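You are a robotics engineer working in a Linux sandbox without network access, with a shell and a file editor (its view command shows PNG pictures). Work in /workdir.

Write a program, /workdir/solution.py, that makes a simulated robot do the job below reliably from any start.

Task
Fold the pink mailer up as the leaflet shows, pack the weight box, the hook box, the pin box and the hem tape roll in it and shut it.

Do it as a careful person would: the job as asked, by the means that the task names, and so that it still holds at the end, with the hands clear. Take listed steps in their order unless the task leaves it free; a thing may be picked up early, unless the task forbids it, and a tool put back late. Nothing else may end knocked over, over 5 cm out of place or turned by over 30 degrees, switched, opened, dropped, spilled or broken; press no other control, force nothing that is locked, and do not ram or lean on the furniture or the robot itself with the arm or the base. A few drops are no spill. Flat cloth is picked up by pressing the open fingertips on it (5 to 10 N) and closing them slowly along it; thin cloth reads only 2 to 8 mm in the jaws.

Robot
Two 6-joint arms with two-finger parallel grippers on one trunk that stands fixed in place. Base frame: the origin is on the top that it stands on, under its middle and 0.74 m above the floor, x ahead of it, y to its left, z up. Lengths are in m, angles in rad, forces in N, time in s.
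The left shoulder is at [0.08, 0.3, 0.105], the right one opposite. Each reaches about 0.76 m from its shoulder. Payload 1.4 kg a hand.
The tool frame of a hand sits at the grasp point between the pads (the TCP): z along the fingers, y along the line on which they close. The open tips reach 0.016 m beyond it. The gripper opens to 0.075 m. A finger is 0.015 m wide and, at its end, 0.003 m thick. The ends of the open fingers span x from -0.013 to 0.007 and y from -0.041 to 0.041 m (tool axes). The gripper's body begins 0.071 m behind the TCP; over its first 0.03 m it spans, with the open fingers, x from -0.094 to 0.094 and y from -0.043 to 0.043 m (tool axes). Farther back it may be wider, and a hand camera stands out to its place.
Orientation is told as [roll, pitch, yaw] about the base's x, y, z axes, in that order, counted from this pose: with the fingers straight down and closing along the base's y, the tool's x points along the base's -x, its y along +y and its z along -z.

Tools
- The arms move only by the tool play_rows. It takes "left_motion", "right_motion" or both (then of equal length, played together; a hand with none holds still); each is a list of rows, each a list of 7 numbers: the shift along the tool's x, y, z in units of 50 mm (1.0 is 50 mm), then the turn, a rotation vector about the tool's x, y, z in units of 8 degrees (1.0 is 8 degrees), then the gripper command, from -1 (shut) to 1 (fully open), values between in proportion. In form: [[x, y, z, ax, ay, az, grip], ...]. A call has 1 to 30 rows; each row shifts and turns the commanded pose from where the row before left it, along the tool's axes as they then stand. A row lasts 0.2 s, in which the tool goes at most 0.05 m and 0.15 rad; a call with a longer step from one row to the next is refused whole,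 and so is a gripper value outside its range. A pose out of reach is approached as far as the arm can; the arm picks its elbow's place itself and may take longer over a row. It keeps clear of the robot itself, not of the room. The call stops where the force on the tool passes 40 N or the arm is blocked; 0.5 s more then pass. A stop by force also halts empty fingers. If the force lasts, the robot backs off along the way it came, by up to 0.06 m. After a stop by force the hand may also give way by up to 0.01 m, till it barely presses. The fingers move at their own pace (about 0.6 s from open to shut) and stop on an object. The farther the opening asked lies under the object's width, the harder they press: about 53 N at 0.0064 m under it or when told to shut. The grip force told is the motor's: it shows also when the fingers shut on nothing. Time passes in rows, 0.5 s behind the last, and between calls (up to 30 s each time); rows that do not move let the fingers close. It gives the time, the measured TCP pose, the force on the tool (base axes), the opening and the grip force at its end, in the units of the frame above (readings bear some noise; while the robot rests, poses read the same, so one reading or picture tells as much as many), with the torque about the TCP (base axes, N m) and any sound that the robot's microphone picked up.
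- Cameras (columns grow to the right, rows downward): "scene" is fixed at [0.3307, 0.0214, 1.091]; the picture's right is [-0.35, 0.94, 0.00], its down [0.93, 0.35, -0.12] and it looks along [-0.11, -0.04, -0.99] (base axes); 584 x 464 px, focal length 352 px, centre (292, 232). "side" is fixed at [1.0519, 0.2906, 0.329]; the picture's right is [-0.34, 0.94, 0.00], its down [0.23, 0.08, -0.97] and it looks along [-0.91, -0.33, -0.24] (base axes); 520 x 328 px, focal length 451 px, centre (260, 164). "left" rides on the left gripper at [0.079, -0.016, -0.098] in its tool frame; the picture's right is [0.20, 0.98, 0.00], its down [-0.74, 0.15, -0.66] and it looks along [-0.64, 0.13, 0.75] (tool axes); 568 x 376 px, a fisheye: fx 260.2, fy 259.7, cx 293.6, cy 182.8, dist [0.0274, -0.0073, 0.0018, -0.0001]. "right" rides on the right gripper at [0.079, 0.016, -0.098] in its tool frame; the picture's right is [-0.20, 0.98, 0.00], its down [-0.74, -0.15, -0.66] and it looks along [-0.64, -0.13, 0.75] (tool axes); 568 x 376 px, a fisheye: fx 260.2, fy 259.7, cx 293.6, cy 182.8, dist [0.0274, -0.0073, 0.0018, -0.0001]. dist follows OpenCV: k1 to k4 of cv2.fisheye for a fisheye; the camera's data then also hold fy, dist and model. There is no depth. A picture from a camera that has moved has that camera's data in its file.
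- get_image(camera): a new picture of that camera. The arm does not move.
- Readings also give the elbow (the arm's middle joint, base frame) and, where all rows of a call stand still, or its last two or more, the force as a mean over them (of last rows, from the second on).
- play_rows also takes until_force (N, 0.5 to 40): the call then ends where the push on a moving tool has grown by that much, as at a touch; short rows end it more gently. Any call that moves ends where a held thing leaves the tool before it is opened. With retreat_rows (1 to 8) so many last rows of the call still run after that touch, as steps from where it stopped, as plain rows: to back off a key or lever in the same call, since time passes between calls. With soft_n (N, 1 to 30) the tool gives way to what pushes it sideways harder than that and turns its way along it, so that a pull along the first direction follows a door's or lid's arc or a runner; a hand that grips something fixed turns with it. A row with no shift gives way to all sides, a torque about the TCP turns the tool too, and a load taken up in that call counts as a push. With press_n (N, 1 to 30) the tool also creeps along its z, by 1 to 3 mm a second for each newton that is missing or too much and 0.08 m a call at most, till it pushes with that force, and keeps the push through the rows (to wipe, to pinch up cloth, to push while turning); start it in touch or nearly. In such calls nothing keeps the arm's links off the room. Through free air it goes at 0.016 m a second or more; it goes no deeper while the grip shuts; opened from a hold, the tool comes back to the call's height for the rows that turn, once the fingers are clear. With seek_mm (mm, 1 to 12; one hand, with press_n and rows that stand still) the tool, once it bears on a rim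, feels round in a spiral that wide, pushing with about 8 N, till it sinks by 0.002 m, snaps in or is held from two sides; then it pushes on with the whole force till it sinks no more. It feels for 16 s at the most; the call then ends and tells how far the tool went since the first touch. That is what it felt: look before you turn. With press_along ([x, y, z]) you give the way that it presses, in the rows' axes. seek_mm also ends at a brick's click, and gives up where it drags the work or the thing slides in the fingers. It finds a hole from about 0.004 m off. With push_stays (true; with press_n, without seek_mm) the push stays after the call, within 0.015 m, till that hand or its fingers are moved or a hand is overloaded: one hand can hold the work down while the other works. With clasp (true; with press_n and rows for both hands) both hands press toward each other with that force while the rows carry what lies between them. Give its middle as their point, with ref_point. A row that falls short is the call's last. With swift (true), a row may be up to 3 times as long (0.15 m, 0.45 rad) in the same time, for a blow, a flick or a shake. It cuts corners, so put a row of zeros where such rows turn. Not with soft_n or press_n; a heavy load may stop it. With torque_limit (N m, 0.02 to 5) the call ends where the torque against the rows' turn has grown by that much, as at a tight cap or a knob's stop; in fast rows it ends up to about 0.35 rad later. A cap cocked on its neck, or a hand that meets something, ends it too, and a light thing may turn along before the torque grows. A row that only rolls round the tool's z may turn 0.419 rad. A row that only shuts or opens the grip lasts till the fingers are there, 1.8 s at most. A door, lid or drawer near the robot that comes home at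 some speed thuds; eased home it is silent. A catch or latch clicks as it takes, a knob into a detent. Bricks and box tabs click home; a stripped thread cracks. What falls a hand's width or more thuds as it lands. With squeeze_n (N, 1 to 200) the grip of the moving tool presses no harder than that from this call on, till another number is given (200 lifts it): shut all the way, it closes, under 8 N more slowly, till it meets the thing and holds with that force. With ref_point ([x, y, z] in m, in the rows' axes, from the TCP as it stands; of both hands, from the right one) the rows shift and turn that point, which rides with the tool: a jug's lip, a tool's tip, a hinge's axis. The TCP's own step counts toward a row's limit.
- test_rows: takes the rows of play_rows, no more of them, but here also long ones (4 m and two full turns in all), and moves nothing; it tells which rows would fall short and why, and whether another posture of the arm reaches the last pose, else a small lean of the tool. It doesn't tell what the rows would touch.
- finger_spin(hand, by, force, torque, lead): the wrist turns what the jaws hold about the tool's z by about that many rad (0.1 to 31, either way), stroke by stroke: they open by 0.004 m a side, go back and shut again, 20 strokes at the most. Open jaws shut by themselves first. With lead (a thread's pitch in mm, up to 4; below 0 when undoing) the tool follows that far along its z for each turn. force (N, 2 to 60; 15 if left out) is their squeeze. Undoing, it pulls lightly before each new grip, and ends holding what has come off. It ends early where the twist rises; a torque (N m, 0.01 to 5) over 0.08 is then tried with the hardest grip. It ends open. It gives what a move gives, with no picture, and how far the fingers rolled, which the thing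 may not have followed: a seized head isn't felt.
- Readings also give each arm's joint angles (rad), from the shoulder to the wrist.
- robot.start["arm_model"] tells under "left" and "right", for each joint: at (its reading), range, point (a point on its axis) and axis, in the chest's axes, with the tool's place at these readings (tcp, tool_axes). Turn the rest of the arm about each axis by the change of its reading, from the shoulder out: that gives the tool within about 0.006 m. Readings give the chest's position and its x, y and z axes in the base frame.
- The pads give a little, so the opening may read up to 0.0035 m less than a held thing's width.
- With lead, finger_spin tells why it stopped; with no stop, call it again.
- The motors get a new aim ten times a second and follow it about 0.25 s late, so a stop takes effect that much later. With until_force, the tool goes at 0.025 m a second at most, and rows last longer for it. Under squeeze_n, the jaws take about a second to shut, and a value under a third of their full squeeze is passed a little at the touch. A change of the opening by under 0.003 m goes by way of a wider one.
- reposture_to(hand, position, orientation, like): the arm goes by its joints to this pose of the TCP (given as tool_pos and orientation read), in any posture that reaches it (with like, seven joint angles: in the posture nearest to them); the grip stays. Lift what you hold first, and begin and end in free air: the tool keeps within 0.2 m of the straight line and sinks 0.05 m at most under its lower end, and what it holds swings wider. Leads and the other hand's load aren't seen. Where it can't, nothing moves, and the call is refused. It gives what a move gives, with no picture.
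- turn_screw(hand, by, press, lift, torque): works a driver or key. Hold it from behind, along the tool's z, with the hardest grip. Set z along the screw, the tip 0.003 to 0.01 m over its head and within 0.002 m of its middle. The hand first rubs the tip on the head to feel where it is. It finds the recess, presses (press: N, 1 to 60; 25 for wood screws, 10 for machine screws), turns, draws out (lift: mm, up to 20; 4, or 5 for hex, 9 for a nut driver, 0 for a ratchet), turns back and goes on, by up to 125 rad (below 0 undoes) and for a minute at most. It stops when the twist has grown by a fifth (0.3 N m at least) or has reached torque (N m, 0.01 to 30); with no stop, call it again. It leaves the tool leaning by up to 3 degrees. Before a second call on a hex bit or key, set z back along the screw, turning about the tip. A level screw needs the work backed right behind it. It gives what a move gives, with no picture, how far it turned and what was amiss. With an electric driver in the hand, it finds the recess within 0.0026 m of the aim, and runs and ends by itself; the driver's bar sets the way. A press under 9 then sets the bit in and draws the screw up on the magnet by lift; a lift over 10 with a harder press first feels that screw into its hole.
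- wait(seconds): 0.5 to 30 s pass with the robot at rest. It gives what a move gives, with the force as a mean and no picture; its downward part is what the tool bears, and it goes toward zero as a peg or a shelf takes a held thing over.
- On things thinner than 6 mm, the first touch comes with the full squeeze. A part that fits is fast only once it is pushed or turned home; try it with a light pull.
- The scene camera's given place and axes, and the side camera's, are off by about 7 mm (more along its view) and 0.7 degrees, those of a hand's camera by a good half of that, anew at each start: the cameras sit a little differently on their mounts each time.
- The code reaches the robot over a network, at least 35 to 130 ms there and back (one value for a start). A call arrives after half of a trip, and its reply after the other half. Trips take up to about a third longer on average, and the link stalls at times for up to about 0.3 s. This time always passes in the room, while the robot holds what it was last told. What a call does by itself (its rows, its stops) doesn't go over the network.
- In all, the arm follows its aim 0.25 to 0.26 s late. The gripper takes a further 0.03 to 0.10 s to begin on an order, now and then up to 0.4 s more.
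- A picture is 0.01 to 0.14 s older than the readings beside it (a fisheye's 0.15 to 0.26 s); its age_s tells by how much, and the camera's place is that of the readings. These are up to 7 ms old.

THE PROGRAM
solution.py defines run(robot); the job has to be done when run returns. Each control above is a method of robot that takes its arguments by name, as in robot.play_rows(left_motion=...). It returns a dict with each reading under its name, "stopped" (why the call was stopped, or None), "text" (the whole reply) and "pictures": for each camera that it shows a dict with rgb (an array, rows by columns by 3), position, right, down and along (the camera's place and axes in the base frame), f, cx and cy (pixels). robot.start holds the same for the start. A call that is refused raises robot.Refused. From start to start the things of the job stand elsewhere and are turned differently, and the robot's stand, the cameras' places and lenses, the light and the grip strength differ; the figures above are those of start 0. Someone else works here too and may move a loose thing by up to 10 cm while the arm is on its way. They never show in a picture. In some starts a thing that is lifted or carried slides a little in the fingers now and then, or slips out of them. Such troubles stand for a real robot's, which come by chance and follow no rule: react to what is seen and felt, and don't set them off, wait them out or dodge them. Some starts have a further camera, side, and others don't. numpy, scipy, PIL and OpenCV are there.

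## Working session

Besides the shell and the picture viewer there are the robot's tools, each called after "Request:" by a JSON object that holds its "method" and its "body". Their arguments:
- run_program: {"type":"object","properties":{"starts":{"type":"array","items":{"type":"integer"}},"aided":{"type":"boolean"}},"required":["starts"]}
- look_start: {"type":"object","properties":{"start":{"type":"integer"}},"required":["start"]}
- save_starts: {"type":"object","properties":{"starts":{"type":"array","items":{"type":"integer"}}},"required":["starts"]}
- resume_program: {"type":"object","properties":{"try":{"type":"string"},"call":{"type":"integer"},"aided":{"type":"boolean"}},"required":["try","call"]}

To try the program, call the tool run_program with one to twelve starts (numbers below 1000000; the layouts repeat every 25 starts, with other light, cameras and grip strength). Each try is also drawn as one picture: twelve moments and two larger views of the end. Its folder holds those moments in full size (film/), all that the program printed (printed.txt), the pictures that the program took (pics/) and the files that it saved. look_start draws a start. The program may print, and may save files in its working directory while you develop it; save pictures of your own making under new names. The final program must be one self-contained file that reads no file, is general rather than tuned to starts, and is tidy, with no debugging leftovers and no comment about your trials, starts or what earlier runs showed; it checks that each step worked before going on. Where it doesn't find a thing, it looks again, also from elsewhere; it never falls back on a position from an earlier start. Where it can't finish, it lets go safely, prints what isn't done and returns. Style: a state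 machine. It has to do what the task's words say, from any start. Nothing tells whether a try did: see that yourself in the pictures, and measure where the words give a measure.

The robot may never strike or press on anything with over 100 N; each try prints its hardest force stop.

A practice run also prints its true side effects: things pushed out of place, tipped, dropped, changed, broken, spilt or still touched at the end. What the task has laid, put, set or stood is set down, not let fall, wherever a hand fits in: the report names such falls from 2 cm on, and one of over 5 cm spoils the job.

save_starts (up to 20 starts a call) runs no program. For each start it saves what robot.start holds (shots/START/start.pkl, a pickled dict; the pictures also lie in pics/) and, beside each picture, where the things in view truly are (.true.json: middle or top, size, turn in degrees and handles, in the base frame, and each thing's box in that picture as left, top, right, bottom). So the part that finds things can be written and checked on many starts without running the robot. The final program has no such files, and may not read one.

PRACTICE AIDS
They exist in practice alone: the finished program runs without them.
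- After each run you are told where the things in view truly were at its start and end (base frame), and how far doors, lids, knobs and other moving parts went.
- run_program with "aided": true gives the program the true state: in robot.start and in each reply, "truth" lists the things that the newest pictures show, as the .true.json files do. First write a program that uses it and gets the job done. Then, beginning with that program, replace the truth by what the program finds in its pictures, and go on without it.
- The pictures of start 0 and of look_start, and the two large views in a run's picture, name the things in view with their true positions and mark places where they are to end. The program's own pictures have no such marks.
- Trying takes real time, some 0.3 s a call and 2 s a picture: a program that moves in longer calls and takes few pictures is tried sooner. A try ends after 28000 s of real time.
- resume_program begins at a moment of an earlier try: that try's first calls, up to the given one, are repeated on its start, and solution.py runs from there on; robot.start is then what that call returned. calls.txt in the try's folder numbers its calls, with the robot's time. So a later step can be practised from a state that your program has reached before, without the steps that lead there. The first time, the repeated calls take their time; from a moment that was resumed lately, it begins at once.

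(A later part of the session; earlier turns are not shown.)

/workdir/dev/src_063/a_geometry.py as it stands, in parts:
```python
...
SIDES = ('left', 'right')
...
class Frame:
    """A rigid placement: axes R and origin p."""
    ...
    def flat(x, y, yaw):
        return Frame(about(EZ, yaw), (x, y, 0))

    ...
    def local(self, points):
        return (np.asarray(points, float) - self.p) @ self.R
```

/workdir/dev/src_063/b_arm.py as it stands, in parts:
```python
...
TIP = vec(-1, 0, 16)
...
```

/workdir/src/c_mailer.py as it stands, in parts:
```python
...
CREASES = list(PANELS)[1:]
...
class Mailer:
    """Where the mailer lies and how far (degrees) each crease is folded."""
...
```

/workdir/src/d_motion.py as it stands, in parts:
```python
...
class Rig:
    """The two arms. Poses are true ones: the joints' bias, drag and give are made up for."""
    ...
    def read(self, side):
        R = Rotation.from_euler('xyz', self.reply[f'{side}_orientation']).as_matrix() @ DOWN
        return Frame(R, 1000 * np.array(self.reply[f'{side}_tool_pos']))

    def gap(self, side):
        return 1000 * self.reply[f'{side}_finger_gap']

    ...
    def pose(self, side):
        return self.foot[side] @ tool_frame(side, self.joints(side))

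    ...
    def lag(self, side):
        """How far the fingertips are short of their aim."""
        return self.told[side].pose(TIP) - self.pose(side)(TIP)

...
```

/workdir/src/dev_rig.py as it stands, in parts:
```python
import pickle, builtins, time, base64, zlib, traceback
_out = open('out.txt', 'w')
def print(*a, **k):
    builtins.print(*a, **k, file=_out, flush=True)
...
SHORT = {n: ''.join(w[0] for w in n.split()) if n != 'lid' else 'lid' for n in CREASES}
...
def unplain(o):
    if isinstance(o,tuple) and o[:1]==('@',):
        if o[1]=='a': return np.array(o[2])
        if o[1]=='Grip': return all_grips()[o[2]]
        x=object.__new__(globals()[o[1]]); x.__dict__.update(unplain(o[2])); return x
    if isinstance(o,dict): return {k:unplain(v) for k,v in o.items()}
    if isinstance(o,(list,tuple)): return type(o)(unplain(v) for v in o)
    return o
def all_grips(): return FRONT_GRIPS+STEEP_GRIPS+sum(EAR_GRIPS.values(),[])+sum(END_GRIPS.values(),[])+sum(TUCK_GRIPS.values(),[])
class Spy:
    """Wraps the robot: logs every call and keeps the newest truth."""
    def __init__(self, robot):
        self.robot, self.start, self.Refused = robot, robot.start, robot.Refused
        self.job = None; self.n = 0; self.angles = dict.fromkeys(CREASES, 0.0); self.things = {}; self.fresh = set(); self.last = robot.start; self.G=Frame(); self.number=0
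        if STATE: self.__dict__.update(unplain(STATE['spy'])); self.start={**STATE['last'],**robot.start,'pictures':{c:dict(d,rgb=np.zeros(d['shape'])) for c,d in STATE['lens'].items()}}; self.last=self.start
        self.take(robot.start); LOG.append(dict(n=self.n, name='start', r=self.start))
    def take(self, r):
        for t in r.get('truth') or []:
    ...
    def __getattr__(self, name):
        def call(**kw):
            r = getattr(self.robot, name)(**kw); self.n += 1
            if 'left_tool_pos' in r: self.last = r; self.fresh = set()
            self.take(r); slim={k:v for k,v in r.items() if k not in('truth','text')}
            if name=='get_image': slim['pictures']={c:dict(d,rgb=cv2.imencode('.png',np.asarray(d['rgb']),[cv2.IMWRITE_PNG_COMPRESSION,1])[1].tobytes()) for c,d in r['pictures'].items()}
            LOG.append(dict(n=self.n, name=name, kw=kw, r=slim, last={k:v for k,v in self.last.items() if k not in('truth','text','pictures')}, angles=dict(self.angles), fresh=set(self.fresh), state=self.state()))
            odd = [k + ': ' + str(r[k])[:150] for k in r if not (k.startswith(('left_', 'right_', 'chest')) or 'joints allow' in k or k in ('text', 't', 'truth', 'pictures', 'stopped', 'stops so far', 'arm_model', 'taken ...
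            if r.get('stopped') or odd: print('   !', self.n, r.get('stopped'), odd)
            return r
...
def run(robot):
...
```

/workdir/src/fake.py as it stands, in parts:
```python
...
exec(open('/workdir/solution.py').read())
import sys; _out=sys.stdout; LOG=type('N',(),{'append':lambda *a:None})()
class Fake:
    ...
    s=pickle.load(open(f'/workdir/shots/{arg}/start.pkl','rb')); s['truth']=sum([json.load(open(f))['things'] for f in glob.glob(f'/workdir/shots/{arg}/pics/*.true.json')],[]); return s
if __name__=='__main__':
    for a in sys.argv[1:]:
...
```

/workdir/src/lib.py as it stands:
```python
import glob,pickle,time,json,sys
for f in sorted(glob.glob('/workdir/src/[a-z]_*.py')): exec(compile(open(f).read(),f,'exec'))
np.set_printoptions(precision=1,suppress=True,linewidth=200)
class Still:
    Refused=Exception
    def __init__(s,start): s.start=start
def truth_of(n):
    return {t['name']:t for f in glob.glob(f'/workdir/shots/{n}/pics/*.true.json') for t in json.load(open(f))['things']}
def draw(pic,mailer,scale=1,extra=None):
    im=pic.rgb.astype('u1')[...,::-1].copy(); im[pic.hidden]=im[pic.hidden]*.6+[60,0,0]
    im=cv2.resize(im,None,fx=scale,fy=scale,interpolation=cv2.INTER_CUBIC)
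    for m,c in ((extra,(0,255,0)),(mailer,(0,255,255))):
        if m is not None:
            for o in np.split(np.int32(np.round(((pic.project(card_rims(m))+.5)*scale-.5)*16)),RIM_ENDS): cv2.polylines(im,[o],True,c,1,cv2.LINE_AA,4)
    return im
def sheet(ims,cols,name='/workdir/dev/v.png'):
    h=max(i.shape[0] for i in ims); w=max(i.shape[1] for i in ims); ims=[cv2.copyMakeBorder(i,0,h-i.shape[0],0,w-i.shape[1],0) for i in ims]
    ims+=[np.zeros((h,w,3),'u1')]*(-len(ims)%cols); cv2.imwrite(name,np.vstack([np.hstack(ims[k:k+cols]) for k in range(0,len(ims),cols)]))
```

Request:
{"method": "run_program", "body": {"starts": [4,0,11,8,6], "aided": true}}

```text
start 4: the program ran to its end; ended at 438 s after 263 calls; force stops 0; side effects: none; picture: runs/066_start4/film.png
truly, at the start (base frame, m): pink mailer middle [0.233, 0.035, 0.002], turned 45.0 degrees; weight box middle [0.544, 0.328, 0.014], turned -137.0 degrees; pink mailer inside top [0.231, 0.038, 0.003], turned 45.0 degrees; hook box middle [0.465, 0.264, 0.015], turned -144.0 degrees; pin box middle [0.593, 0.267, 0.014], turned -139.0 degrees; hem tape roll middle [0.514, 0.202, 0.015], turned -141.0 degrees; pink mailer right inner wall middle [0.376, 0.178, 0.002], turned to 0.0 degrees (shut 90.0, open 0.0); notions order tray middle [0.529, 0.265, 0.005], turned -141.0 degrees; pink mailer right wall top middle [0.351, 0.153, 0.002], turned to 0.0 degrees (shut 90.0, open 0.0); pink mailer right back ear middle [0.253, 0.19, 0.002], turned to 0.0 degrees (shut 90.0, open 0.0); pink mailer right outer wall middle [0.326, 0.128, 0.002], turned to 0.0 degrees (shut 90.0, open 0.0); pink mailer right lid wing middle [0.176, 0.25, 0.002], turned to 0.0 degrees (shut 90.0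, open 0.0); pink mailer right front ear middle [0.388, 0.055, 0.002], turned to -0.0 degrees (shut 90.0, open 0.0); pink mailer left front ear middle [0.213, -0.119, 0.002], turned to -0.0 degrees (shut 90.0, open 0.0); pink mailer front wall middle [0.301, -0.033, 0.002], turned to 0.0 degrees (shut 90.0, open 0.0); pink mailer back wall middle [0.165, 0.104, 0.002], turned to -0.0 degrees (shut 90.0, open 0.0)
truly, at the end (base frame, m): pink mailer middle [0.238, -0.086, 0.002], turned -85.0 degrees; weight box middle [0.544, 0.328, 0.014], turned -137.0 degrees; pink mailer inside top [0.242, -0.085, 0.003], turned -85.0 degrees; hook box middle [0.465, 0.264, 0.015], turned -144.0 degrees; pin box middle [0.593, 0.267, 0.014], turned -139.0 degrees; hem tape roll middle [0.514, 0.202, 0.015], turned -141.0 degrees; pink mailer right lid wing middle [0.372, -0.185, 0.111], turned to 0.2 degrees (shut 90.0, open 0.0); pink mailer right back ear middle [0.292, -0.18, 0.039], turned to 81.6 degrees (shut 90.0, open 0.0); pink mailer right inner wall middle [0.257, -0.287, 0.002], turned to -0.0 degrees (shut 90.0, open 0.0); pink mailer right wall top middle [0.253, -0.252, 0.002], turned to -0.0 degrees (shut 90.0, open 0.0); pink mailer tuck flap middle [0.422, -0.068, 0.178], turned to -1.1 degrees (shut 90.0, open 0.0); pink mailer lid middle [0.361, -0.074, 0.11], turned to -26.0 degrees (shut 90.0, open 0.0); pink mailer right outer wall middle [0.25, -0.216, 0.002], turned to 0.2 degrees (shut 90.0, open 0.0); pink mailer right front ear middle [0.21, -0.184, 0.034], turned to 88.8 degrees (shut 90.0, open 0.0); pink mailer back wall middle [0.31, -0.079, 0.033], turned to 74.0 degrees (shut 90.0, open 0.0); pink mailer left lid wing middle [0.351, 0.037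, 0.111], turned to -1.3 degrees (shut 90.0, open 0.0)
truly, parts that move: pink mailer right inner wall turns from 90 (shut) to 0 (open) degrees: 0 at the start, 0 to 0 on the way, -0 at the end; pink mailer right wall top turns from 90 (shut) to 0 (open) degrees: 0 at the start, 0 to 0 on the way, -0 at the end; pink mailer right back ear turns from 90 (shut) to 0 (open) degrees: 0 at the start, -7.8 to 146.1 on the way, 81.6 at the end; pink mailer right outer wall turns from 90 (shut) to 0 (open) degrees: 0 at the start, 0 to 10.1 on the way, 0.2 at the end; pink mailer right lid wing turns from 90 (shut) to 0 (open) degrees: 0 at the start, -1.1 to 0.6 on the way, 0.2 at the end; pink mailer right front ear turns from 90 (shut) to 0 (open) degrees: -0 at the start, -74.9 to 159.9 on the way, 88.8 at the end; pink mailer left front ear turns from 90 (shut) to 0 (open) degrees: -0 at the start, -74.9 to 163.2 on the way, 91.1 at the end; pink mailer front wall turns from 90 (shut) to 0 (open) degrees: 0 at the start, -0.2 to 160 on the way, 86.7 at the end

start 0: the program ran to its end; ended at 657 s after 411 calls; force stops 0; side effects: none; picture: runs/066_start0/film.png
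truly, at the start (base frame, m): pink mailer middle [0.092, -0.106, 0.002], turned 45.0 degrees; weight box middle [0.339, 0.238, 0.014], turned -42.0 degrees; pink mailer inside top [0.089, -0.103, 0.003], turned 45.0 degrees; hook box middle [0.41, 0.164, 0.015], turned -49.0 degrees; pin box middle [0.395, 0.292, 0.014], turned -44.0 degrees; hem tape roll middle [0.466, 0.219, 0.015], turned -46.0 degrees; notions order tray middle [0.402, 0.228, 0.005], turned -46.0 degrees; bobbin cover middle [0.481, 0.403, 0.018], turned 45.0 degrees; thread guide post middle [0.431, 0.445, 0.027], turned 45.0 degrees; bobbin case middle [0.544, 0.332, 0.007], turned 45.0 degrees; pin rack middle [0.484, 0.442, 0.009], turned 45.0 degrees; spool felt middle [0.528, 0.45, 0.015], turned 45.0 degrees; spool pin middle [0.481, 0.495, 0.051], turned 45.0 degrees; wound bobbin middle [0.594, 0.382, 0.006], turned 45.0 degrees; hem guide middle [0.629, 0.31, 0.008], turned 45.0 degrees; pink mailer right front ear middle [0.247, -0.086, 0.002], turned to -0.0 degrees (shut 90.0, open 0.0)
truly, at the end (base frame, m): pink mailer middle [0.221, 0.058, 0.002], turned -89.0 degrees; weight box middle [0.253, 0.1, 0.012], turned -86.0 degrees; pink mailer inside top [0.225, 0.059, 0.003], turned -89.0 degrees; hook box middle [0.255, 0.014, 0.013], turned -92.0 degrees; pin box middle [0.2, 0.091, 0.012], turned -88.0 degrees; hem tape roll middle [0.202, 0.021, 0.013], turned -125.0 degrees; pink mailer left lid wing middle [0.302, 0.172, 0.126], turned to -0.2 degrees (shut 90.0, open 0.0); notions order tray middle [0.402, 0.228, 0.005], turned -46.0 degrees; pink mailer tuck flap middle [0.332, 0.061, 0.212], turned to 4.4 degrees (shut 90.0, open 0.0); pink mailer left wall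 top middle [0.218, 0.154, 0.067], turned to 86.4 degrees (shut 90.0, open 0.0); pink mailer left back ear middle [0.253, 0.154, 0.032], turned to 89.6 degrees (shut 90.0, open 0.0); pink mailer lid middle [0.304, 0.061, 0.125], turned to -20.6 degrees (shut 90.0, open 0.0); pink mailer left outer wall middle [0.218, 0.157, 0.034], turned to 89.6 degrees (shut 90.0, open 0.0); pink mailer left inner wall middle [0.218, 0.15, 0.035], turned to 93.0 degrees (shut 90.0, open 0.0); pink mailer right lid wing middle [0.307, -0.051, 0.127], turned to 1.4 degrees (shut 90.0, open 0.0); thread guide post middle [0.431, 0.445, 0.027], turned 45.0 degrees
truly, parts that move: pink mailer right front ear turns from 90 (shut) to 0 (open) degrees: -0 at the start, -65.8 to 160.5 on the way, 89.5 at the end; pink mailer right outer wall turns from 90 (shut) to 0 (open) degrees: 0 at the start, 0 to 90.4 on the way, 89.6 at the end; pink mailer right wall top turns from 90 (shut) to 0 (open) degrees: 0 at the start, 0 to 99 on the way, 87.6 at the end; pink mailer right inner wall turns from 90 (shut) to 0 (open) degrees: 0 at the start, 0 to 109.1 on the way, 91.7 at the end; pink mailer right back ear turns from 90 (shut) to 0 (open) degrees: 0 at the start, 0 to 151.5 on the way, 89.6 at the end; pink mailer front wall turns from 90 (shut) to 0 (open) degrees: 0 at the start, 0 to 157.3 on the way, 86.1 at the end; pink mailer back wall turns from 90 (shut) to 0 (open) degrees: -0 at the start, -1 to 126.9 on the way, 91.2 at the end; pink mailer right lid wing turns from 90 (shut) to 0 (open) degrees: 0 at the start, 0 to 12.1 on the way, 1.4 at the end

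start 11: the program ran to its end; ended at 508 s after 314 calls; force stops 0; side effects: none; picture: runs/066_start11/film.png
truly, at the start (base frame, m): pink mailer middle [0.14, 0.09, 0.002], turned 90.0 degrees; weight box middle [0.162, 0.475, 0.014], turned 96.0 degrees; pink mailer inside top [0.136, 0.09, 0.003], turned 90.0 degrees; hook box middle [0.159, 0.577, 0.015], turned 89.0 degrees; pin box middle [0.084, 0.473, 0.014], turned 94.0 degrees; hem tape roll middle [0.08, 0.575, 0.015], turned 92.0 degrees; pink mailer right front ear middle [0.235, 0.214, 0.002], turned to -0.0 degrees (shut 90.0, open 0.0); pink mailer right inner wall middle [0.14, 0.292, 0.002], turned to 0.0 degrees (shut 90.0, open 0.0); pink mailer right wall top middle [0.14, 0.257, 0.002], turned to 0.0 degrees (shut 90.0, open 0.0); pink mailer front wall middle [0.236, 0.09, 0.002], turned to 0.0 degrees (shut 90.0, open 0.0); pink mailer right outer wall middle [0.14, 0.221, 0.002], turned to 0.0 degrees (shut 90.0, open 0.0); pink mailer left front ear middle [0.235, -0.034, 0.002], turned to -0.0 degrees (shut 90.0, open 0.0); pink mailer left inner wall middle [0.14, -0.112, 0.002], turned to 0.0 degrees (shut 90.0, open 0.0); pink mailer left wall top middle [0.14, -0.077, 0.002], turned to 0.0 degrees (shut 90.0, open 0.0); notions order tray middle [0.121, 0.525, 0.005], turned 92.0 degrees; pink mailer right back ear middle [0.045, 0.214, 0.002], turned to 0.0 degrees (shut 90.0, open 0.0)
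truly, at the end (base frame, m): pink mailer middle [0.246, 0.098, 0.002], turned -59.0 degrees; weight box middle [0.162, 0.475, 0.014], turned 96.0 degrees; pink mailer inside top [0.25, 0.1, 0.003], turned -59.0 degrees; hook box middle [0.159, 0.577, 0.015], turned 89.0 degrees; pin box middle [0.084, 0.473, 0.014], turned 94.0 degrees; hem tape roll middle [0.08, 0.575, 0.015], turned 92.0 degrees; pink mailer left lid wing middle [0.266, 0.24, 0.126], turned to 0.3 degrees (shut 90.0, open 0.0); pink mailer tuck flap middle [0.352, 0.162, 0.21], turned to -0.9 degrees (shut 90.0, open 0.0); pink mailer lid middle [0.324, 0.145, 0.125], turned to -17.4 degrees (shut 90.0, open 0.0); pink mailer left back ear middle [0.229, 0.199, 0.034], turned to 89.5 degrees (shut 90.0, open 0.0); pink mailer left wall top middle [0.197, 0.18, 0.067], turned to 86.9 degrees (shut 90.0, open 0.0); pink mailer back wall middle [0.303, 0.132, 0.034], turned to 86.5 degrees (shut 90.0, open 0.0); pink mailer left outer wall middle [0.195, 0.183, 0.034], turned to 89.6 degrees (shut 90.0, open 0.0); pink mailer left inner wall middle [0.199, 0.177, 0.035], turned to 92.5 degrees (shut 90.0, open 0.0); pink mailer right lid wing middle [0.381, 0.05, 0.126], turned to 0.2 degrees (shut 90.0, open 0.0); pink mailer left front ear middle [0.165, 0.161, 0.035], turned to 89.5 degrees (shut 90.0, open 0.0)
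truly, parts that move: pink mailer right front ear turns from 90 (shut) to 0 (open) degrees: -0 at the start, -78 to 156.6 on the way, 89.6 at the end; pink mailer right inner wall turns from 90 (shut) to 0 (open) degrees: 0 at the start, 0 to 111.3 on the way, 108.8 at the end; pink mailer right wall top turns from 90 (shut) to 0 (open) degrees: 0 at the start, 0 to 98.2 on the way, 69.6 at the end; pink mailer front wall turns from 90 (shut) to 0 (open) degrees: 0 at the start, -0.1 to 161 on the way, 86.1 at the end; pink mailer right outer wall turns from 90 (shut) to 0 (open) degrees: 0 at the start, 0 to 90.4 on the way, 89.8 at the end; pink mailer left front ear turns from 90 (shut) to 0 (open) degrees: -0 at the start, -78 to 162.7 on the way, 89.5 at the end; pink mailer left inner wall turns from 90 (shut) to 0 (open) degrees: 0 at the start, 0 to 110.2 on the way, 92.5 at the end; pink mailer left wall top turns from 90 (shut) to 0 (open) degrees: 0 at the start, 0 to 98.8 on the way, 86.9 at the end

start 8: the program ran to its end; ended at 513 s after 329 calls; force stops 0; side effects: none; picture: runs/066_start8/film.png
truly, at the start (base frame, m): pink mailer middle [0.127, -0.141, 0.002], turned 45.0 degrees; weight box middle [0.388, 0.194, 0.014], turned 149.0 degrees; pink mailer inside top [0.124, -0.139, 0.003], turned 45.0 degrees; hook box middle [0.304, 0.253, 0.015], turned 142.0 degrees; pin box middle [0.343, 0.13, 0.014], turned 147.0 degrees; hem tape roll middle [0.259, 0.188, 0.015], turned 145.0 degrees; thread guide post middle [0.467, 0.41, 0.027], turned 45.0 degrees; notions order tray middle [0.324, 0.191, 0.005], turned 145.0 degrees; bobbin cover middle [0.516, 0.368, 0.018], turned 45.0 degrees; pin rack middle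 [0.52, 0.407, 0.009], turned 45.0 degrees; bobbin case middle [0.58, 0.297, 0.007], turned 45.0 degrees; spool pin middle [0.516, 0.46, 0.051], turned 45.0 degrees; spool felt middle [0.563, 0.414, 0.015], turned 45.0 degrees; pink mailer right front ear middle [0.282, -0.121, 0.002], turned to -0.0 degrees (shut 90.0, open 0.0); pink mailer front wall middle [0.195, -0.209, 0.002], turned to 0.0 degrees (shut 90.0, open 0.0); wound bobbin middle [0.629, 0.346, 0.006], turned 45.0 degrees
truly, at the end (base frame, m): pink mailer middle [0.223, 0.046, 0.002], turned -45.0 degrees; weight box middle [0.388, 0.195, 0.014], turned 149.0 degrees; pink mailer inside top [0.226, 0.049, 0.003], turned -45.0 degrees; hook box middle [0.305, 0.254, 0.015], turned 142.0 degrees; pin box middle [0.343, 0.131, 0.014], turned 147.0 degrees; hem tape roll middle [0.259, 0.189, 0.015], turned 145.0 degrees; pink mailer tuck flap middle [0.36, 0.181, 0.158], turned to -1.2 degrees (shut 90.0, open 0.0); pink mailer left lid wing middle [0.23, 0.209, 0.105], turned to 0.2 degrees (shut 90.0, open 0.0); pink mailer lid middle [0.308, 0.129, 0.104], turned to -48.6 degrees (shut 90.0, open 0.0); notions order tray middle [0.324, 0.193, 0.005], turned 145.0 degrees; thread guide post middle [0.467, 0.41, 0.027], turned 45.0 degrees; pink mailer right lid wing middle [0.386, 0.051, 0.105], turned to 1.0 degrees (shut 90.0, open 0.0); pink mailer back wall middle [0.27, 0.093, 0.034], turned to 85.6 degrees (shut 90.0, open 0.0); bobbin cover middle [0.516, 0.368, 0.018], turned 45.0 degrees; pink mailer left back ear middle [0.183, 0.14, 0.035], turned to 89.5 degrees (shut 90.0, open 0.0); pink mailer left wall top middle [0.156, 0.114, 0.067], turned to 86.0 degrees (shut 90.0, open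 0.0)
truly, parts that move: pink mailer right front ear turns from 90 (shut) to 0 (open) degrees: -0 at the start, -74.3 to 156.9 on the way, 89.6 at the end; pink mailer front wall turns from 90 (shut) to 0 (open) degrees: 0 at the start, 0 to 159.9 on the way, 86.1 at the end; pink mailer right outer wall turns from 90 (shut) to 0 (open) degrees: 0 at the start, 0 to 90.5 on the way, 89.9 at the end; pink mailer right back ear turns from 90 (shut) to 0 (open) degrees: 0 at the start, -1.6 to 149 on the way, 89.6 at the end; pink mailer right wall top turns from 90 (shut) to 0 (open) degrees: 0 at the start, 0 to 97.3 on the way, 69.4 at the end; pink mailer right inner wall turns from 90 (shut) to 0 (open) degrees: 0 at the start, 0 to 110.7 on the way, 109.2 at the end; pink mailer back wall turns from 90 (shut) to 0 (open) degrees: -0 at the start, -0.1 to 135.1 on the way, 85.6 at the end; pink mailer right lid wing turns from 90 (shut) to 0 (open) degrees: 0 at the start, 0 to 2.5 on the way, 1 at the end

start 6: the program ran to its end; ended at 561 s after 333 calls; force stops 0; side effects: pack hooks on the floor; picture: runs/066_start6/film.png
truly, at the start (base frame, m): pink mailer middle [0.163, -0.035, 0.002], turned 45.0 degrees; weight box middle [0.377, 0.382, 0.014], turned -78.0 degrees; pink mailer inside top [0.16, -0.033, 0.003], turned 45.0 degrees; hook box middle [0.391, 0.281, 0.015], turned -85.0 degrees; pin box middle [0.454, 0.393, 0.014], turned -80.0 degrees; hem tape roll middle [0.469, 0.292, 0.015], turned -82.0 degrees; notions order tray middle [0.422, 0.337, 0.005], turned -82.0 degrees; pink mailer right inner wall middle [0.306, 0.108, 0.002], turned to 0.0 degrees (shut 90.0, open 0.0); bobbin cover middle [0.552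, 0.474, 0.018], turned 45.0 degrees; thread guide post middle [0.502, 0.516, 0.027], turned 45.0 degrees; bobbin case middle [0.615, 0.403, 0.007], turned 45.0 degrees; pink mailer right wall top middle [0.281, 0.083, 0.002], turned to 0.0 degrees (shut 90.0, open 0.0); pink mailer front wall middle [0.231, -0.103, 0.002], turned to 0.0 degrees (shut 90.0, open 0.0); pin rack middle [0.555, 0.513, 0.009], turned 45.0 degrees; pink mailer left front ear middle [0.143, -0.19, 0.002], turned to -0.0 degrees (shut 90.0, open 0.0); pink mailer right outer wall middle [0.255, 0.057, 0.002], turned to 0.0 degrees (shut 90.0, open 0.0)
truly, at the end (base frame, m): pink mailer middle [0.27, -0.009, 0.002], turned -59.0 degrees; weight box middle [0.254, 0.024, 0.012], turned -58.0 degrees; pink mailer inside top [0.273, -0.007, 0.003], turned -59.0 degrees; hook box middle [0.48, -0.882, -0.706], turned -13.0 degrees; pin box middle [0.454, 0.393, 0.014], turned -80.0 degrees; hem tape roll middle [0.469, 0.292, 0.015], turned -82.0 degrees; pink mailer left lid wing middle [0.294, 0.135, 0.124], turned to 5.1 degrees (shut 90.0, open 0.0); notions order tray middle [0.422, 0.337, 0.005], turned -82.0 degrees; pink mailer tuck flap middle [0.389, 0.062, 0.202], turned to -1.1 degrees (shut 90.0, open 0.0); pink mailer right wall top middle [0.318, -0.091, 0.067], turned to 84.8 degrees (shut 90.0, open 0.0); pink mailer right front ear middle [0.286, -0.11, 0.034], turned to 89.6 degrees (shut 90.0, open 0.0); pink mailer right lid wing middle [0.409, -0.056, 0.123], turned to 0.5 degrees (shut 90.0, open 0.0); pink mailer right outer wall middle [0.32, -0.094, 0.034], turned to 89.6 degrees (shut 90.0, open 0.0); pink mailer right inner wall middle [0.316, -0.088, 0.035],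 turned to 94.5 degrees (shut 90.0, open 0.0); pink mailer lid middle [0.352, 0.04, 0.122], turned to -26.4 degrees (shut 90.0, open 0.0); pink mailer right back ear middle [0.349, -0.072, 0.034], turned to 89.6 degrees (shut 90.0, open 0.0)
truly, parts that move: pink mailer right inner wall turns from 90 (shut) to 0 (open) degrees: 0 at the start, 0 to 110.9 on the way, 94.5 at the end; pink mailer right wall top turns from 90 (shut) to 0 (open) degrees: 0 at the start, 0 to 98.3 on the way, 84.8 at the end; pink mailer front wall turns from 90 (shut) to 0 (open) degrees: 0 at the start, 0 to 159.1 on the way, 86.5 at the end; pink mailer left front ear turns from 90 (shut) to 0 (open) degrees: -0 at the start, -71.9 to 154.6 on the way, 89.5 at the end; pink mailer right outer wall turns from 90 (shut) to 0 (open) degrees: 0 at the start, 0 to 90.4 on the way, 89.6 at the end; pink mailer back wall turns from 90 (shut) to 0 (open) degrees: -0 at the start, -0.1 to 138.9 on the way, 88.4 at the end; pink mailer left outer wall turns from 90 (shut) to 0 (open) degrees: 0 at the start, 0 to 90.7 on the way, 89.6 at the end; pink mailer right front ear turns from 90 (shut) to 0 (open) degrees: -0 at the start, -71.9 to 170.8 on the way, 89.6 at the end
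```

```bash
cd /workdir/src; for d in $(ls -d /workdir/runs/* | sort -V | tail -5); do echo $d; grep -vE "^   (stroke|press|station|way|legs|hold|@|grip|backstop)" $d/out.txt | sed -E 's/ +/ /g; s/\[ /[/g; s/ \]/]/g; s/ t=[0-9]+\]/]/; s/ tilt 0//; s/([0-9])\.[0-9]?([] ])/\1\2/g' | cut -c1-130 | tail -n +3; done
```

```text
/workdir/runs/066_start0
 spot 42 weight box scene [98 -10] 0.53 [418 69 5]
 spot 42 hook box scene [-3 -4] 0.65 [416 -34 5]
 spot 42 pin box scene [-2 -5] 0.84 [496 67 5]
 spot 42 hem tape roll scene [-3 -3] 0.94 [494 -35 5]
fold up the front wall
 [78] [189, -149] 44 fw=93 rfe=-34
fold up the back wall
 [85] [192, -152] 44 fw=102 lfe=-34
 [94] [217, -85] -173 fw=93
 [101] [217, -86] -173 fw=86
 [122] [192, -74] -108 bw=64 lid=-40
fold in the right front ear
 [140] [302, -57] -69 rfe=90
fold in the right back ear
 [152] [232, -58] -90 bw=53 rbe=85
fold in the left front ear
 [170] [233, -59] -91 lfe=88
fold in the left back ear
 [182] [249, -99] -74 tilt 1 lbe=82
roll in the left wall
 ! 214 None ['heard: click, click']
 [227] [224, -69] -99 lbe=90 low=90 lwt=82 liw=97 rbe=91
roll in the right wall
 [231] [224, -69] -99 rbe=85
 [238] [224, -69] -99 bw=89
 ! 258 stopped in row 1 (right hand): the held thing left the tool; the commanded pose is now the measured one ['stopped in row 1 
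 ! 268 None ['heard: click, click']
 [273] [228, 49] -44 tilt 1 rbe=90 row=90 rwt=88 riw=92
set the box near the tray
pack the weight box
 spot 284 weight box left False 0.03 [-279 148 5]
 spot 286 weight box left [-5 -2] 0.86 [-279 148 5]
 spot 288 weight box left [-6 -2] 0 [-279 148 5]
 seen [-1 0 0] 1 0.8
 placed 0.52
pack the hook box
 spot 301 hook box left [-5 -1] 0.92 [-193 205 5]
 seen [-2 3 0] 0 0.92
 placed 0.71
push the first two boxes back
pack the pin box
 spot 319 pin box left [-6 -6] 1.14 [-322 212 5]
 seen [-4 -1 0] -1 1.14
 placed 0.9
pack the hem tape roll
 spot 332 hem tape roll left [-2 -3] 0.93 [-238 269 5]
 seen [0 0 0] 0 0.93
 spot 340 hem tape roll left False 0.35 [37 -19 3]
 placed 0.35
set the box between the arms
 [349] [243, -63] -80 lwt=86
fold the right lid wing
 [363] [243, 55] -83 tilt 1 lid=-5 tf=6
 [394] [222, 59] -88 lid=-9 rlw=6
fold the right lid wing
 in ['fold_wing', 'take_hold']
 the fingers missed the tuck flap
 [408] [221, 58] -89 lid=-21 liw=93
LEFT ['fold the right lid wing']
 [408] END [221, 58] -89 fw=86 bw=91 lid=-21 tf=4 lfe=90 lbe=90 low=90 lwt=86 liw=93 rfe=90 rbe=90 row=90 rwt=88 riw=92
 [('weig', [-41, 33, 12], 0), ('hook', [45, 33, 13], 0), ('pin ', [-33, -20, 12], 0), ('hem ', [37, -20, 13], 0)]
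/workdir/runs/066_start4
fold up the front wall
 [79] [298, -31] 45 fw=95 rfe=-42
fold up the back wall
 [85] [299, -32] 45 fw=102 lfe=-42
 [94] [196, 25] -114 fw=95
 [107] [196, 25] -114 bw=74 lid=-24
fold in the right front ear
 [113] [196, 25] -114 fw=86
 ! 119 None ['right hand out of reach, approached as far as the arm can: row 24 (row 24: the arm would meet the other arm; short b
 in ['fold_ear', 'run', 'move', 'play']
 the arm was held up: right hand out of reach, approached as far as the arm can
fold in the right front ear
 [134] [279, 51] -93 bw=69 rfe=57
 [141] [279, 51] -93 rfe=90
fold in the right back ear
 [148] [279, 51] -92 bw=62 rbe=82
fold in the left front ear
 [167] [281, 50] -92 lfe=92
fold in the left back ear
 [179] [273, -82] -73 bw=57 lbe=83
roll in the left wall
 [224] [258, -60] -99 lbe=90 low=90 lwt=70 liw=109
roll in the left wall
 [254] [241, -89] -84 bw=87 lbe=85 low=49 lwt=55 liw=56 rbe=103
LEFT ['roll in the left wall']
 [254] END [241, -89] -84 fw=87 bw=87 lid=-24 lfe=91 lbe=85 low=49 lwt=55 liw=56 rfe=89 rbe=103
 [('weig', [-383, 345, 14], 0), ('hook', [-328, 260, 15], 0), ('pin ', [-317, 387, 14], 0), ('hem ', [-261, 302, 15], 0)]
 [263] [238, -86] -85 bw=74 rbe=82
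/workdir/runs/066_start6
 spot 42 weight box scene [3 -5] 0.64 [446 144 5]
 spot 42 hook box scene [2 -3] 0.89 [385 62 5]
 spot 42 pin box scene [3 -4] 0.99 [508 97 5]
 spot 42 hem tape roll scene [2 -3] 0.94 [448 15 5]
fold up the front wall
 [74] [229, -103] 45 fw=94 rfe=-39
fold up the back wall
 [80] [229, -101] 45 fw=102 lfe=-39
 [89] [205, 25] -114 fw=94
 [102] [203, 26] -113 bw=74 lid=-25
fold in the right front ear
 [108] [208, 26] -113 fw=86
 [112] [275, 4] -84 bw=70
 [119] [280, 8] -83 rfe=96
fold in the right back ear
 [132] [212, -115] -75 bw=59 rbe=82
fold in the left front ear
 [156] [245, -61] -91 lfe=87
fold in the left back ear
 [163] [245, -61] -91 lbe=87
roll in the left wall
 ! 192 stopped in row 2 (left hand): the held thing left the tool; the commanded pose is now the measured one ['stopped in row 2 (
 ! 195 stopped in row 1 (left hand): the held thing left the tool; the commanded pose is now the measured one ['stopped in row 1 (
 ! 196 None ['heard: click, click']
 [210] [263, -45] -102 tilt 2 low=90 lwt=87 liw=92
roll in the right wall
 [214] [265, -43] -102 llw=5
 [221] [265, -43] -102 bw=90
 ! 242 stopped in row 1 (right hand): the held thing left the tool; the commanded pose is now the measured one ['stopped in row 1 
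 [256] [269, -8] -60 rfe=90 rbe=90 row=90 rwt=70 riw=109
roll in the right wall
 ! 281 None ['heard: click, click']
 [286] [269, -8] -59 rwt=85 riw=94
set the box near the tray
pack the weight box
 spot 293 weight box left [-4 -6] 0.85 [-280 293 5]
 seen [-8 -1 0] 0 0.85
 spot 301 weight box left False 0.17 [-37 3 3]
 placed 0.17
pack the hook box
 spot 306 hook box left [-5 -6] 0.98 [-186 253 5]
 seen [-8 -2 0] 0 0.98
 ! 309 stopped in row 30 (left hand): the held thing left the tool; the commanded pose is now the measured one ['heard: thud, thud
 in ['pack', 'travel', 'play']
 the arm was held up: stopped in row 30 (left hand): the held thing left the tool; the commanded pose is now the measured one
pack the hook box
 spot 317 hook box left False 0.01 tilt 90 [856 -270 -740]
 spot 318 hook box scene False 0.05 tilt 90 [856 -270 -740]
 spot 320 hook box left False 0 tilt 90 [856 -270 -740]
 spot 321 hook box scene False -0 tilt 90 [856 -270 -740]
 spot 323 hook box left False 0 tilt 90 [856 -270 -740]
 spot 324 hook box scene False 0 tilt 90 [856 -270 -740]
 in ['pack', 'approach', 'hunt']
 the hook box is not to be seen
LEFT ['pack the hook box']
 [330] END [270, -9] -59 fw=86 bw=88 lid=-26 lfe=90 lbe=90 low=90 lwt=88 liw=92 llw=5 rfe=90 rbe=90 row=90 rwt=85 riw=94
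 [('weig', [-37, 3, 12], 0), ('hook', [856, -270, -706], 90), ('pin ', [-250, 365, 14], 0), ('hem ', [-156, 326, 15], 0)]
/workdir/runs/066_start8
 spot 44 hook box scene [-4 2] 0.86 [404 153 5]
fold up the front wall
 [78] [216, -189] 44 fw=94 rfe=-41
fold up the back wall
 [84] [218, -191] 44 fw=102 lfe=-41
 [92] [189, -133] 129 fw=94
 [99] [189, -133] 129 fw=85
 [120] [161, -82] -105 bw=69 lid=-46
fold in the right front ear
 [130] [271, -65] -57 rfe=-51
 [137] [272, -64] -56 rfe=88
fold in the right back ear
 [142] [223, -134] -90 bw=64
 [149] [222, -135] -90 bw=54 rbe=83
fold in the left front ear
 [173] [160, -100] -121 lfe=88
fold in the left back ear
 [195] [246, -182] -61 tilt 2 lbe=86
roll in the left wall
 ! 225 stopped in row 1 (left hand): the held thing left the tool; the commanded pose is now the measured one ['stopped in row 1 (
 ! 227 stopped in row 1 (left hand): the held thing left the tool; the commanded pose is now the measured one ['stopped in row 1 (
 ! 236 None ['heard: click, click']
 [242] [236, -161] -71 low=90 lwt=85 liw=94 rbe=88
roll in the right wall
 [246] [236, -161] -71 rbe=83
 [254] [235, -160] -71 bw=86
 ! 274 stopped in row 1 (right hand): the held thing left the tool; the commanded pose is now the measured one ['stopped in row 1 
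 [289] [223, 46] -45 rbe=90 row=90 rwt=70 riw=109
roll in the right wall
 ! 304 stopped in row 1 (right hand): the held thing left the tool; the commanded pose is now the measured one ['stopped in row 1 
LEFT ['roll in the right wall']
 [320] END [223, 46] -45 fw=86 bw=86 lid=-48 lfe=90 lbe=90 low=90 lwt=86 liw=94 rfe=90 rbe=90 row=90 rwt=69 riw=109
 [('weig', [11, 222, 14], 0), ('hook', [-89, 205, 15], 0), ('pin ', [25, 145, 14], 0), ('hem ', [-76, 127, 15], 0)]
/workdir/runs/066_start11
fold up the front wall
 [78] [232, 85] 90 fw=95 rfe=-44
fold up the back wall
 [84] [229, 83] 90 fw=86 lfe=-44
 [119] [197, -12] -115 bw=73 lid=-17
fold in the right front ear
 [137] [239, 50] -100 tilt 1 rfe=88
fold in the right back ear
 [142] [230, -128] -90 bw=68
 [149] [230, -129] -89 bw=59 rbe=78
fold in the left front ear
 [173] [228, -100] -120 lfe=92
fold in the left back ear
 [185] [205, -51] -90 lbe=87
roll in the left wall
 ! 224 None ['heard: click, click']
 [230] [230, -87] -117 low=90 lwt=87 liw=92
roll in the right wall
 [241] [229, -91] -117 bw=88
 [275] [246, 99] -59 row=90 rwt=70 riw=109
roll in the right wall
LEFT ['roll in the right wall']
 [305] END [246, 99] -59 fw=86 bw=87 lid=-17 lfe=90 lbe=90 low=90 lwt=88 liw=93 rfe=90 rbe=90 row=90 rwt=70 riw=109
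 [('weig', [-366, 122, 14], 0), ('hook', [-455, 172, 15], 0), ('pin ', [-404, 54, 14], 0), ('hem ', [-494, 103, 15], 0)]
```

```bash
cd /workdir/src; cat > tl.py <<'EOF'
"""tl.py RUN_START a b [creases]: per call, true angles and the fingertips in the mailer's frame."""
exec(open('/workdir/src/lib.py').read())
exec(open('/workdir/src/dev_rig.py').read().split("class Spy")[0].replace("_out = open('out.txt', 'w')","_out=sys.stdout"))
def load(run): return pickle.load(open(glob.glob(f'/workdir/runs/{run.replace("_","_start")}/log.pkl')[0],'rb'))
def state_of(e):
    st=unplain(e['state']); rig=Rig.__new__(Rig); rig.__dict__.update(st['rig']); rig.reply=e['last']; t=st['spy']['things']['pink mailer']
    return st,rig,Mailer(st['spy']['G']@Frame.flat(t['centre'][0]*1e3,t['centre'][1]*1e3,t['yaw']),e['angles']),t
if __name__=='__main__':
    L=load(sys.argv[1]); a,b=map(int,sys.argv[2:4]); names=sys.argv[4].split(','); sides=[s for s in SIDES if s[0] in (sys.argv[5:] or ['lr'])[0]]
    I=lambda v:' '.join('%d'%round(x) for x in v)
    for e in L:
        if a<=e['n']<=b and e['name'] not in('get_image','start'):
            st,rig,m,t=state_of(e); F=m.frame
            print(e['n'],I([*F.p[:2],F.yaw]),'t%d'%t['tilt'] if t['tilt'] else '',' '.join(f"{SHORT[n]}={e['angles'][n]:.0f}"+'?'*(n not in e['fresh']) for n in CREASES if SHORT[n] in names),
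              *[f"| {s[0]} {I(F.local(rig.pose(s)(TIP)))} ({I(F.R.T@rig.lag(s))}) F {I(F.R.T@rig.load(s))} g{rig.gap(s):.0f}" for s in sides],e['r'].get('heard','') , 'STOP'*bool(e['r'].get('stopped')))
EOF
python3 tl.py 066_11 206 227 bw,low,lwt,liw l; echo;  python3 tl.py 066_11 251 272 bw,row,rwt,riw r
```

```text
206 239 -89 -121 t6 bw=78 low=10 lwt=6 liw=5 | l -217 12 22 (0 1 2) F 1 1 0 g0  
207 235 -89 -119 t6 bw=78? low=34 lwt=8 liw=7 | l -186 21 74 (1 2 3) F 2 1 0 g0  
208 233 -89 -118 t3 bw=78? low=66 lwt=6 liw=6 | l -144 23 88 (1 2 4) F 3 2 -1 g20  
209 228 -90 -116 t1 bw=78? low=81 lwt=5 liw=4 | l -131 32 69 (0 2 0) F 3 1 -3 g58  
210 226 -97 -115  bw=78? low=92 lwt=13 liw=9 | l -110 30 60 (3 1 1) F 6 2 -4 g61  
211 225 -100 -114  bw=78? low=90 lwt=78 liw=10 | l -88 31 57 (0 -1 -1) F 2 1 -5 g60  
212 226 -96 -115  bw=90 low=90 lwt=99 liw=27 | l -81 22 39 (-6 8 6) F -1 0 -4 g47  
213 227 -93 -115  bw=89 low=90 lwt=99 liw=50 | l -83 21 18 (-4 10 10) F -1 1 -4 g40  
214 227 -93 -115  bw=89 low=90 lwt=98 liw=57 | l -85 20 5 (-4 11 9) F -1 2 -4 g38  
215 229 -93 -116  bw=89 low=89 lwt=95 liw=67 | l -89 19 6 (1 8 8) F 0 2 -1 g29  
216 229 -93 -116  bw=89 low=89 lwt=77 liw=93 | l -91 20 6 (3 7 8) F 0 1 -1 g20  
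217 229 -94 -116  bw=89? low=90 lwt=69 liw=108 | l -96 20 7 (7 7 7) F 1 2 -2 g12  
218 229 -94 -116  bw=89? low=90 lwt=70 liw=110 | l -96 20 7 (8 7 7) F 1 2 -2 g9  
219 229 -92 -117  bw=89? low=90 lwt=74 liw=106 | l -99 21 7 (4 -2 0) F 0 0 -2 g9  
220 229 -92 -117  bw=89? low=90 lwt=76 liw=103 | l -98 21 7 (3 -2 0) F 0 0 -2 g12  
221 229 -92 -117  bw=89? low=90 lwt=77 liw=102 | l -98 20 6 (3 -1 1) F 0 0 -2 g24  
222 229 -92 -117  bw=89? low=90 lwt=77 liw=102 | l -95 19 84 (2 0 2) F 0 -2 4 g24  
223 229 -91 -117  bw=89? low=90 lwt=77 liw=102 | l -93 19 85 (1 0 1) F 0 -1 3 g5  
224 229 -91 -117  bw=89? low=90 lwt=80 liw=99 | l -93 19 72 (1 0 -2) F 0 1 -3 g5 click, click 
225 229 -91 -117  bw=89? low=90 lwt=80 liw=99 | l -92 18 70 (0 1 -5) F 1 3 -11 g5  
226 229 -91 -117  bw=89? low=90 lwt=87 liw=92 | l -91 17 68 (-1 2 -3) F 1 3 -16 g5  
227 229 -91 -117  bw=89? low=90 lwt=87 liw=92 | l -95 -4 97 (1 1 1) F 0 -1 3 g5  

251 247 94 -59  bw=88 row=10 rwt=6 riw=5 | r 219 12 22 (-1 1 2) F -2 1 -1 g0  
252 246 95 -59  bw=88? row=32 rwt=10 riw=9 | r 190 14 75 (-4 -1 2) F -2 0 0 g0  
253 247 95 -59  bw=88? row=64 rwt=8 riw=7 | r 145 11 90 (-1 1 1) F -3 1 -1 g20  
254 247 95 -59  bw=88? row=79 rwt=5 riw=5 | r 131 11 69 (-1 2 0) F -4 2 -3 g58  
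255 246 96 -59  bw=88? row=90 rwt=14 riw=11 | r 104 11 62 (-4 2 -1) F -7 3 -4 g61  
256 246 96 -59  bw=88? row=90 rwt=73 riw=10 | r 79 13 57 (-1 0 -2) F -2 2 -5 g59  
257 246 96 -59  bw=88? row=88 rwt=98 riw=25 | r 76 4 38 (5 9 7) F 1 1 -4 g47  
258 247 95 -59  bw=88? row=89 rwt=98 riw=48 | r 78 4 20 (4 9 7) F 1 1 -5 g40  
259 248 93 -59  bw=88? row=89 rwt=98 riw=56 | r 79 2 3 (3 11 11) F 1 1 -4 g38  
260 248 94 -59  bw=88? row=89 rwt=96 riw=66 | r 83 1 3 (0 11 11) F 1 1 0 g29  
261 247 95 -59  bw=88? row=89 rwt=78 riw=91 | r 86 2 3 (-3 11 11) F 0 1 0 g20  
262 247 96 -59  bw=88? row=90 rwt=69 riw=108 | r 90 2 3 (-6 11 11) F 0 1 -1 g12  
263 247 96 -59  bw=88? row=90 rwt=69 riw=111 | r 91 2 4 (-7 11 10) F -1 2 -1 g9  
264 248 95 -59  bw=88? row=90 rwt=70 riw=108 | r 92 2 4 (-2 0 0) F 0 0 -1 g13  
265 248 95 -59  bw=88? row=90 rwt=69 riw=109 | r 91 2 4 (-1 0 0) F 0 0 -2 g12  
266 248 95 -59  bw=88? row=90 rwt=69 riw=109 | r 91 2 4 (-1 0 0) F 0 0 -2 g24  
267 248 95 -59  bw=88? row=90 rwt=69 riw=109 | r 89 3 85 (-1 -1 1) F 0 -2 4 g24  
268 248 95 -59  bw=88? row=90 rwt=69 riw=109 | r 89 2 85 (-1 0 1) F 0 -1 3 g4  
269 248 95 -59  bw=88? row=90 rwt=69 riw=109 | r 88 1 72 (0 1 -2) F 0 2 -3 g4  
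270 247 95 -59  bw=88? row=90 rwt=70 riw=109 | r 89 0 67 (-1 2 -2) F 0 2 -10 g4  
271 247 95 -59  bw=88? row=90 rwt=70 riw=109 | r 89 -1 66 (-1 3 -1) F 0 2 -15 g4  
272 247 95 -59  bw=88? row=90 rwt=70 riw=109 | r 90 -19 100 (-1 -1 -1) F 0 -1 2 g4  
```

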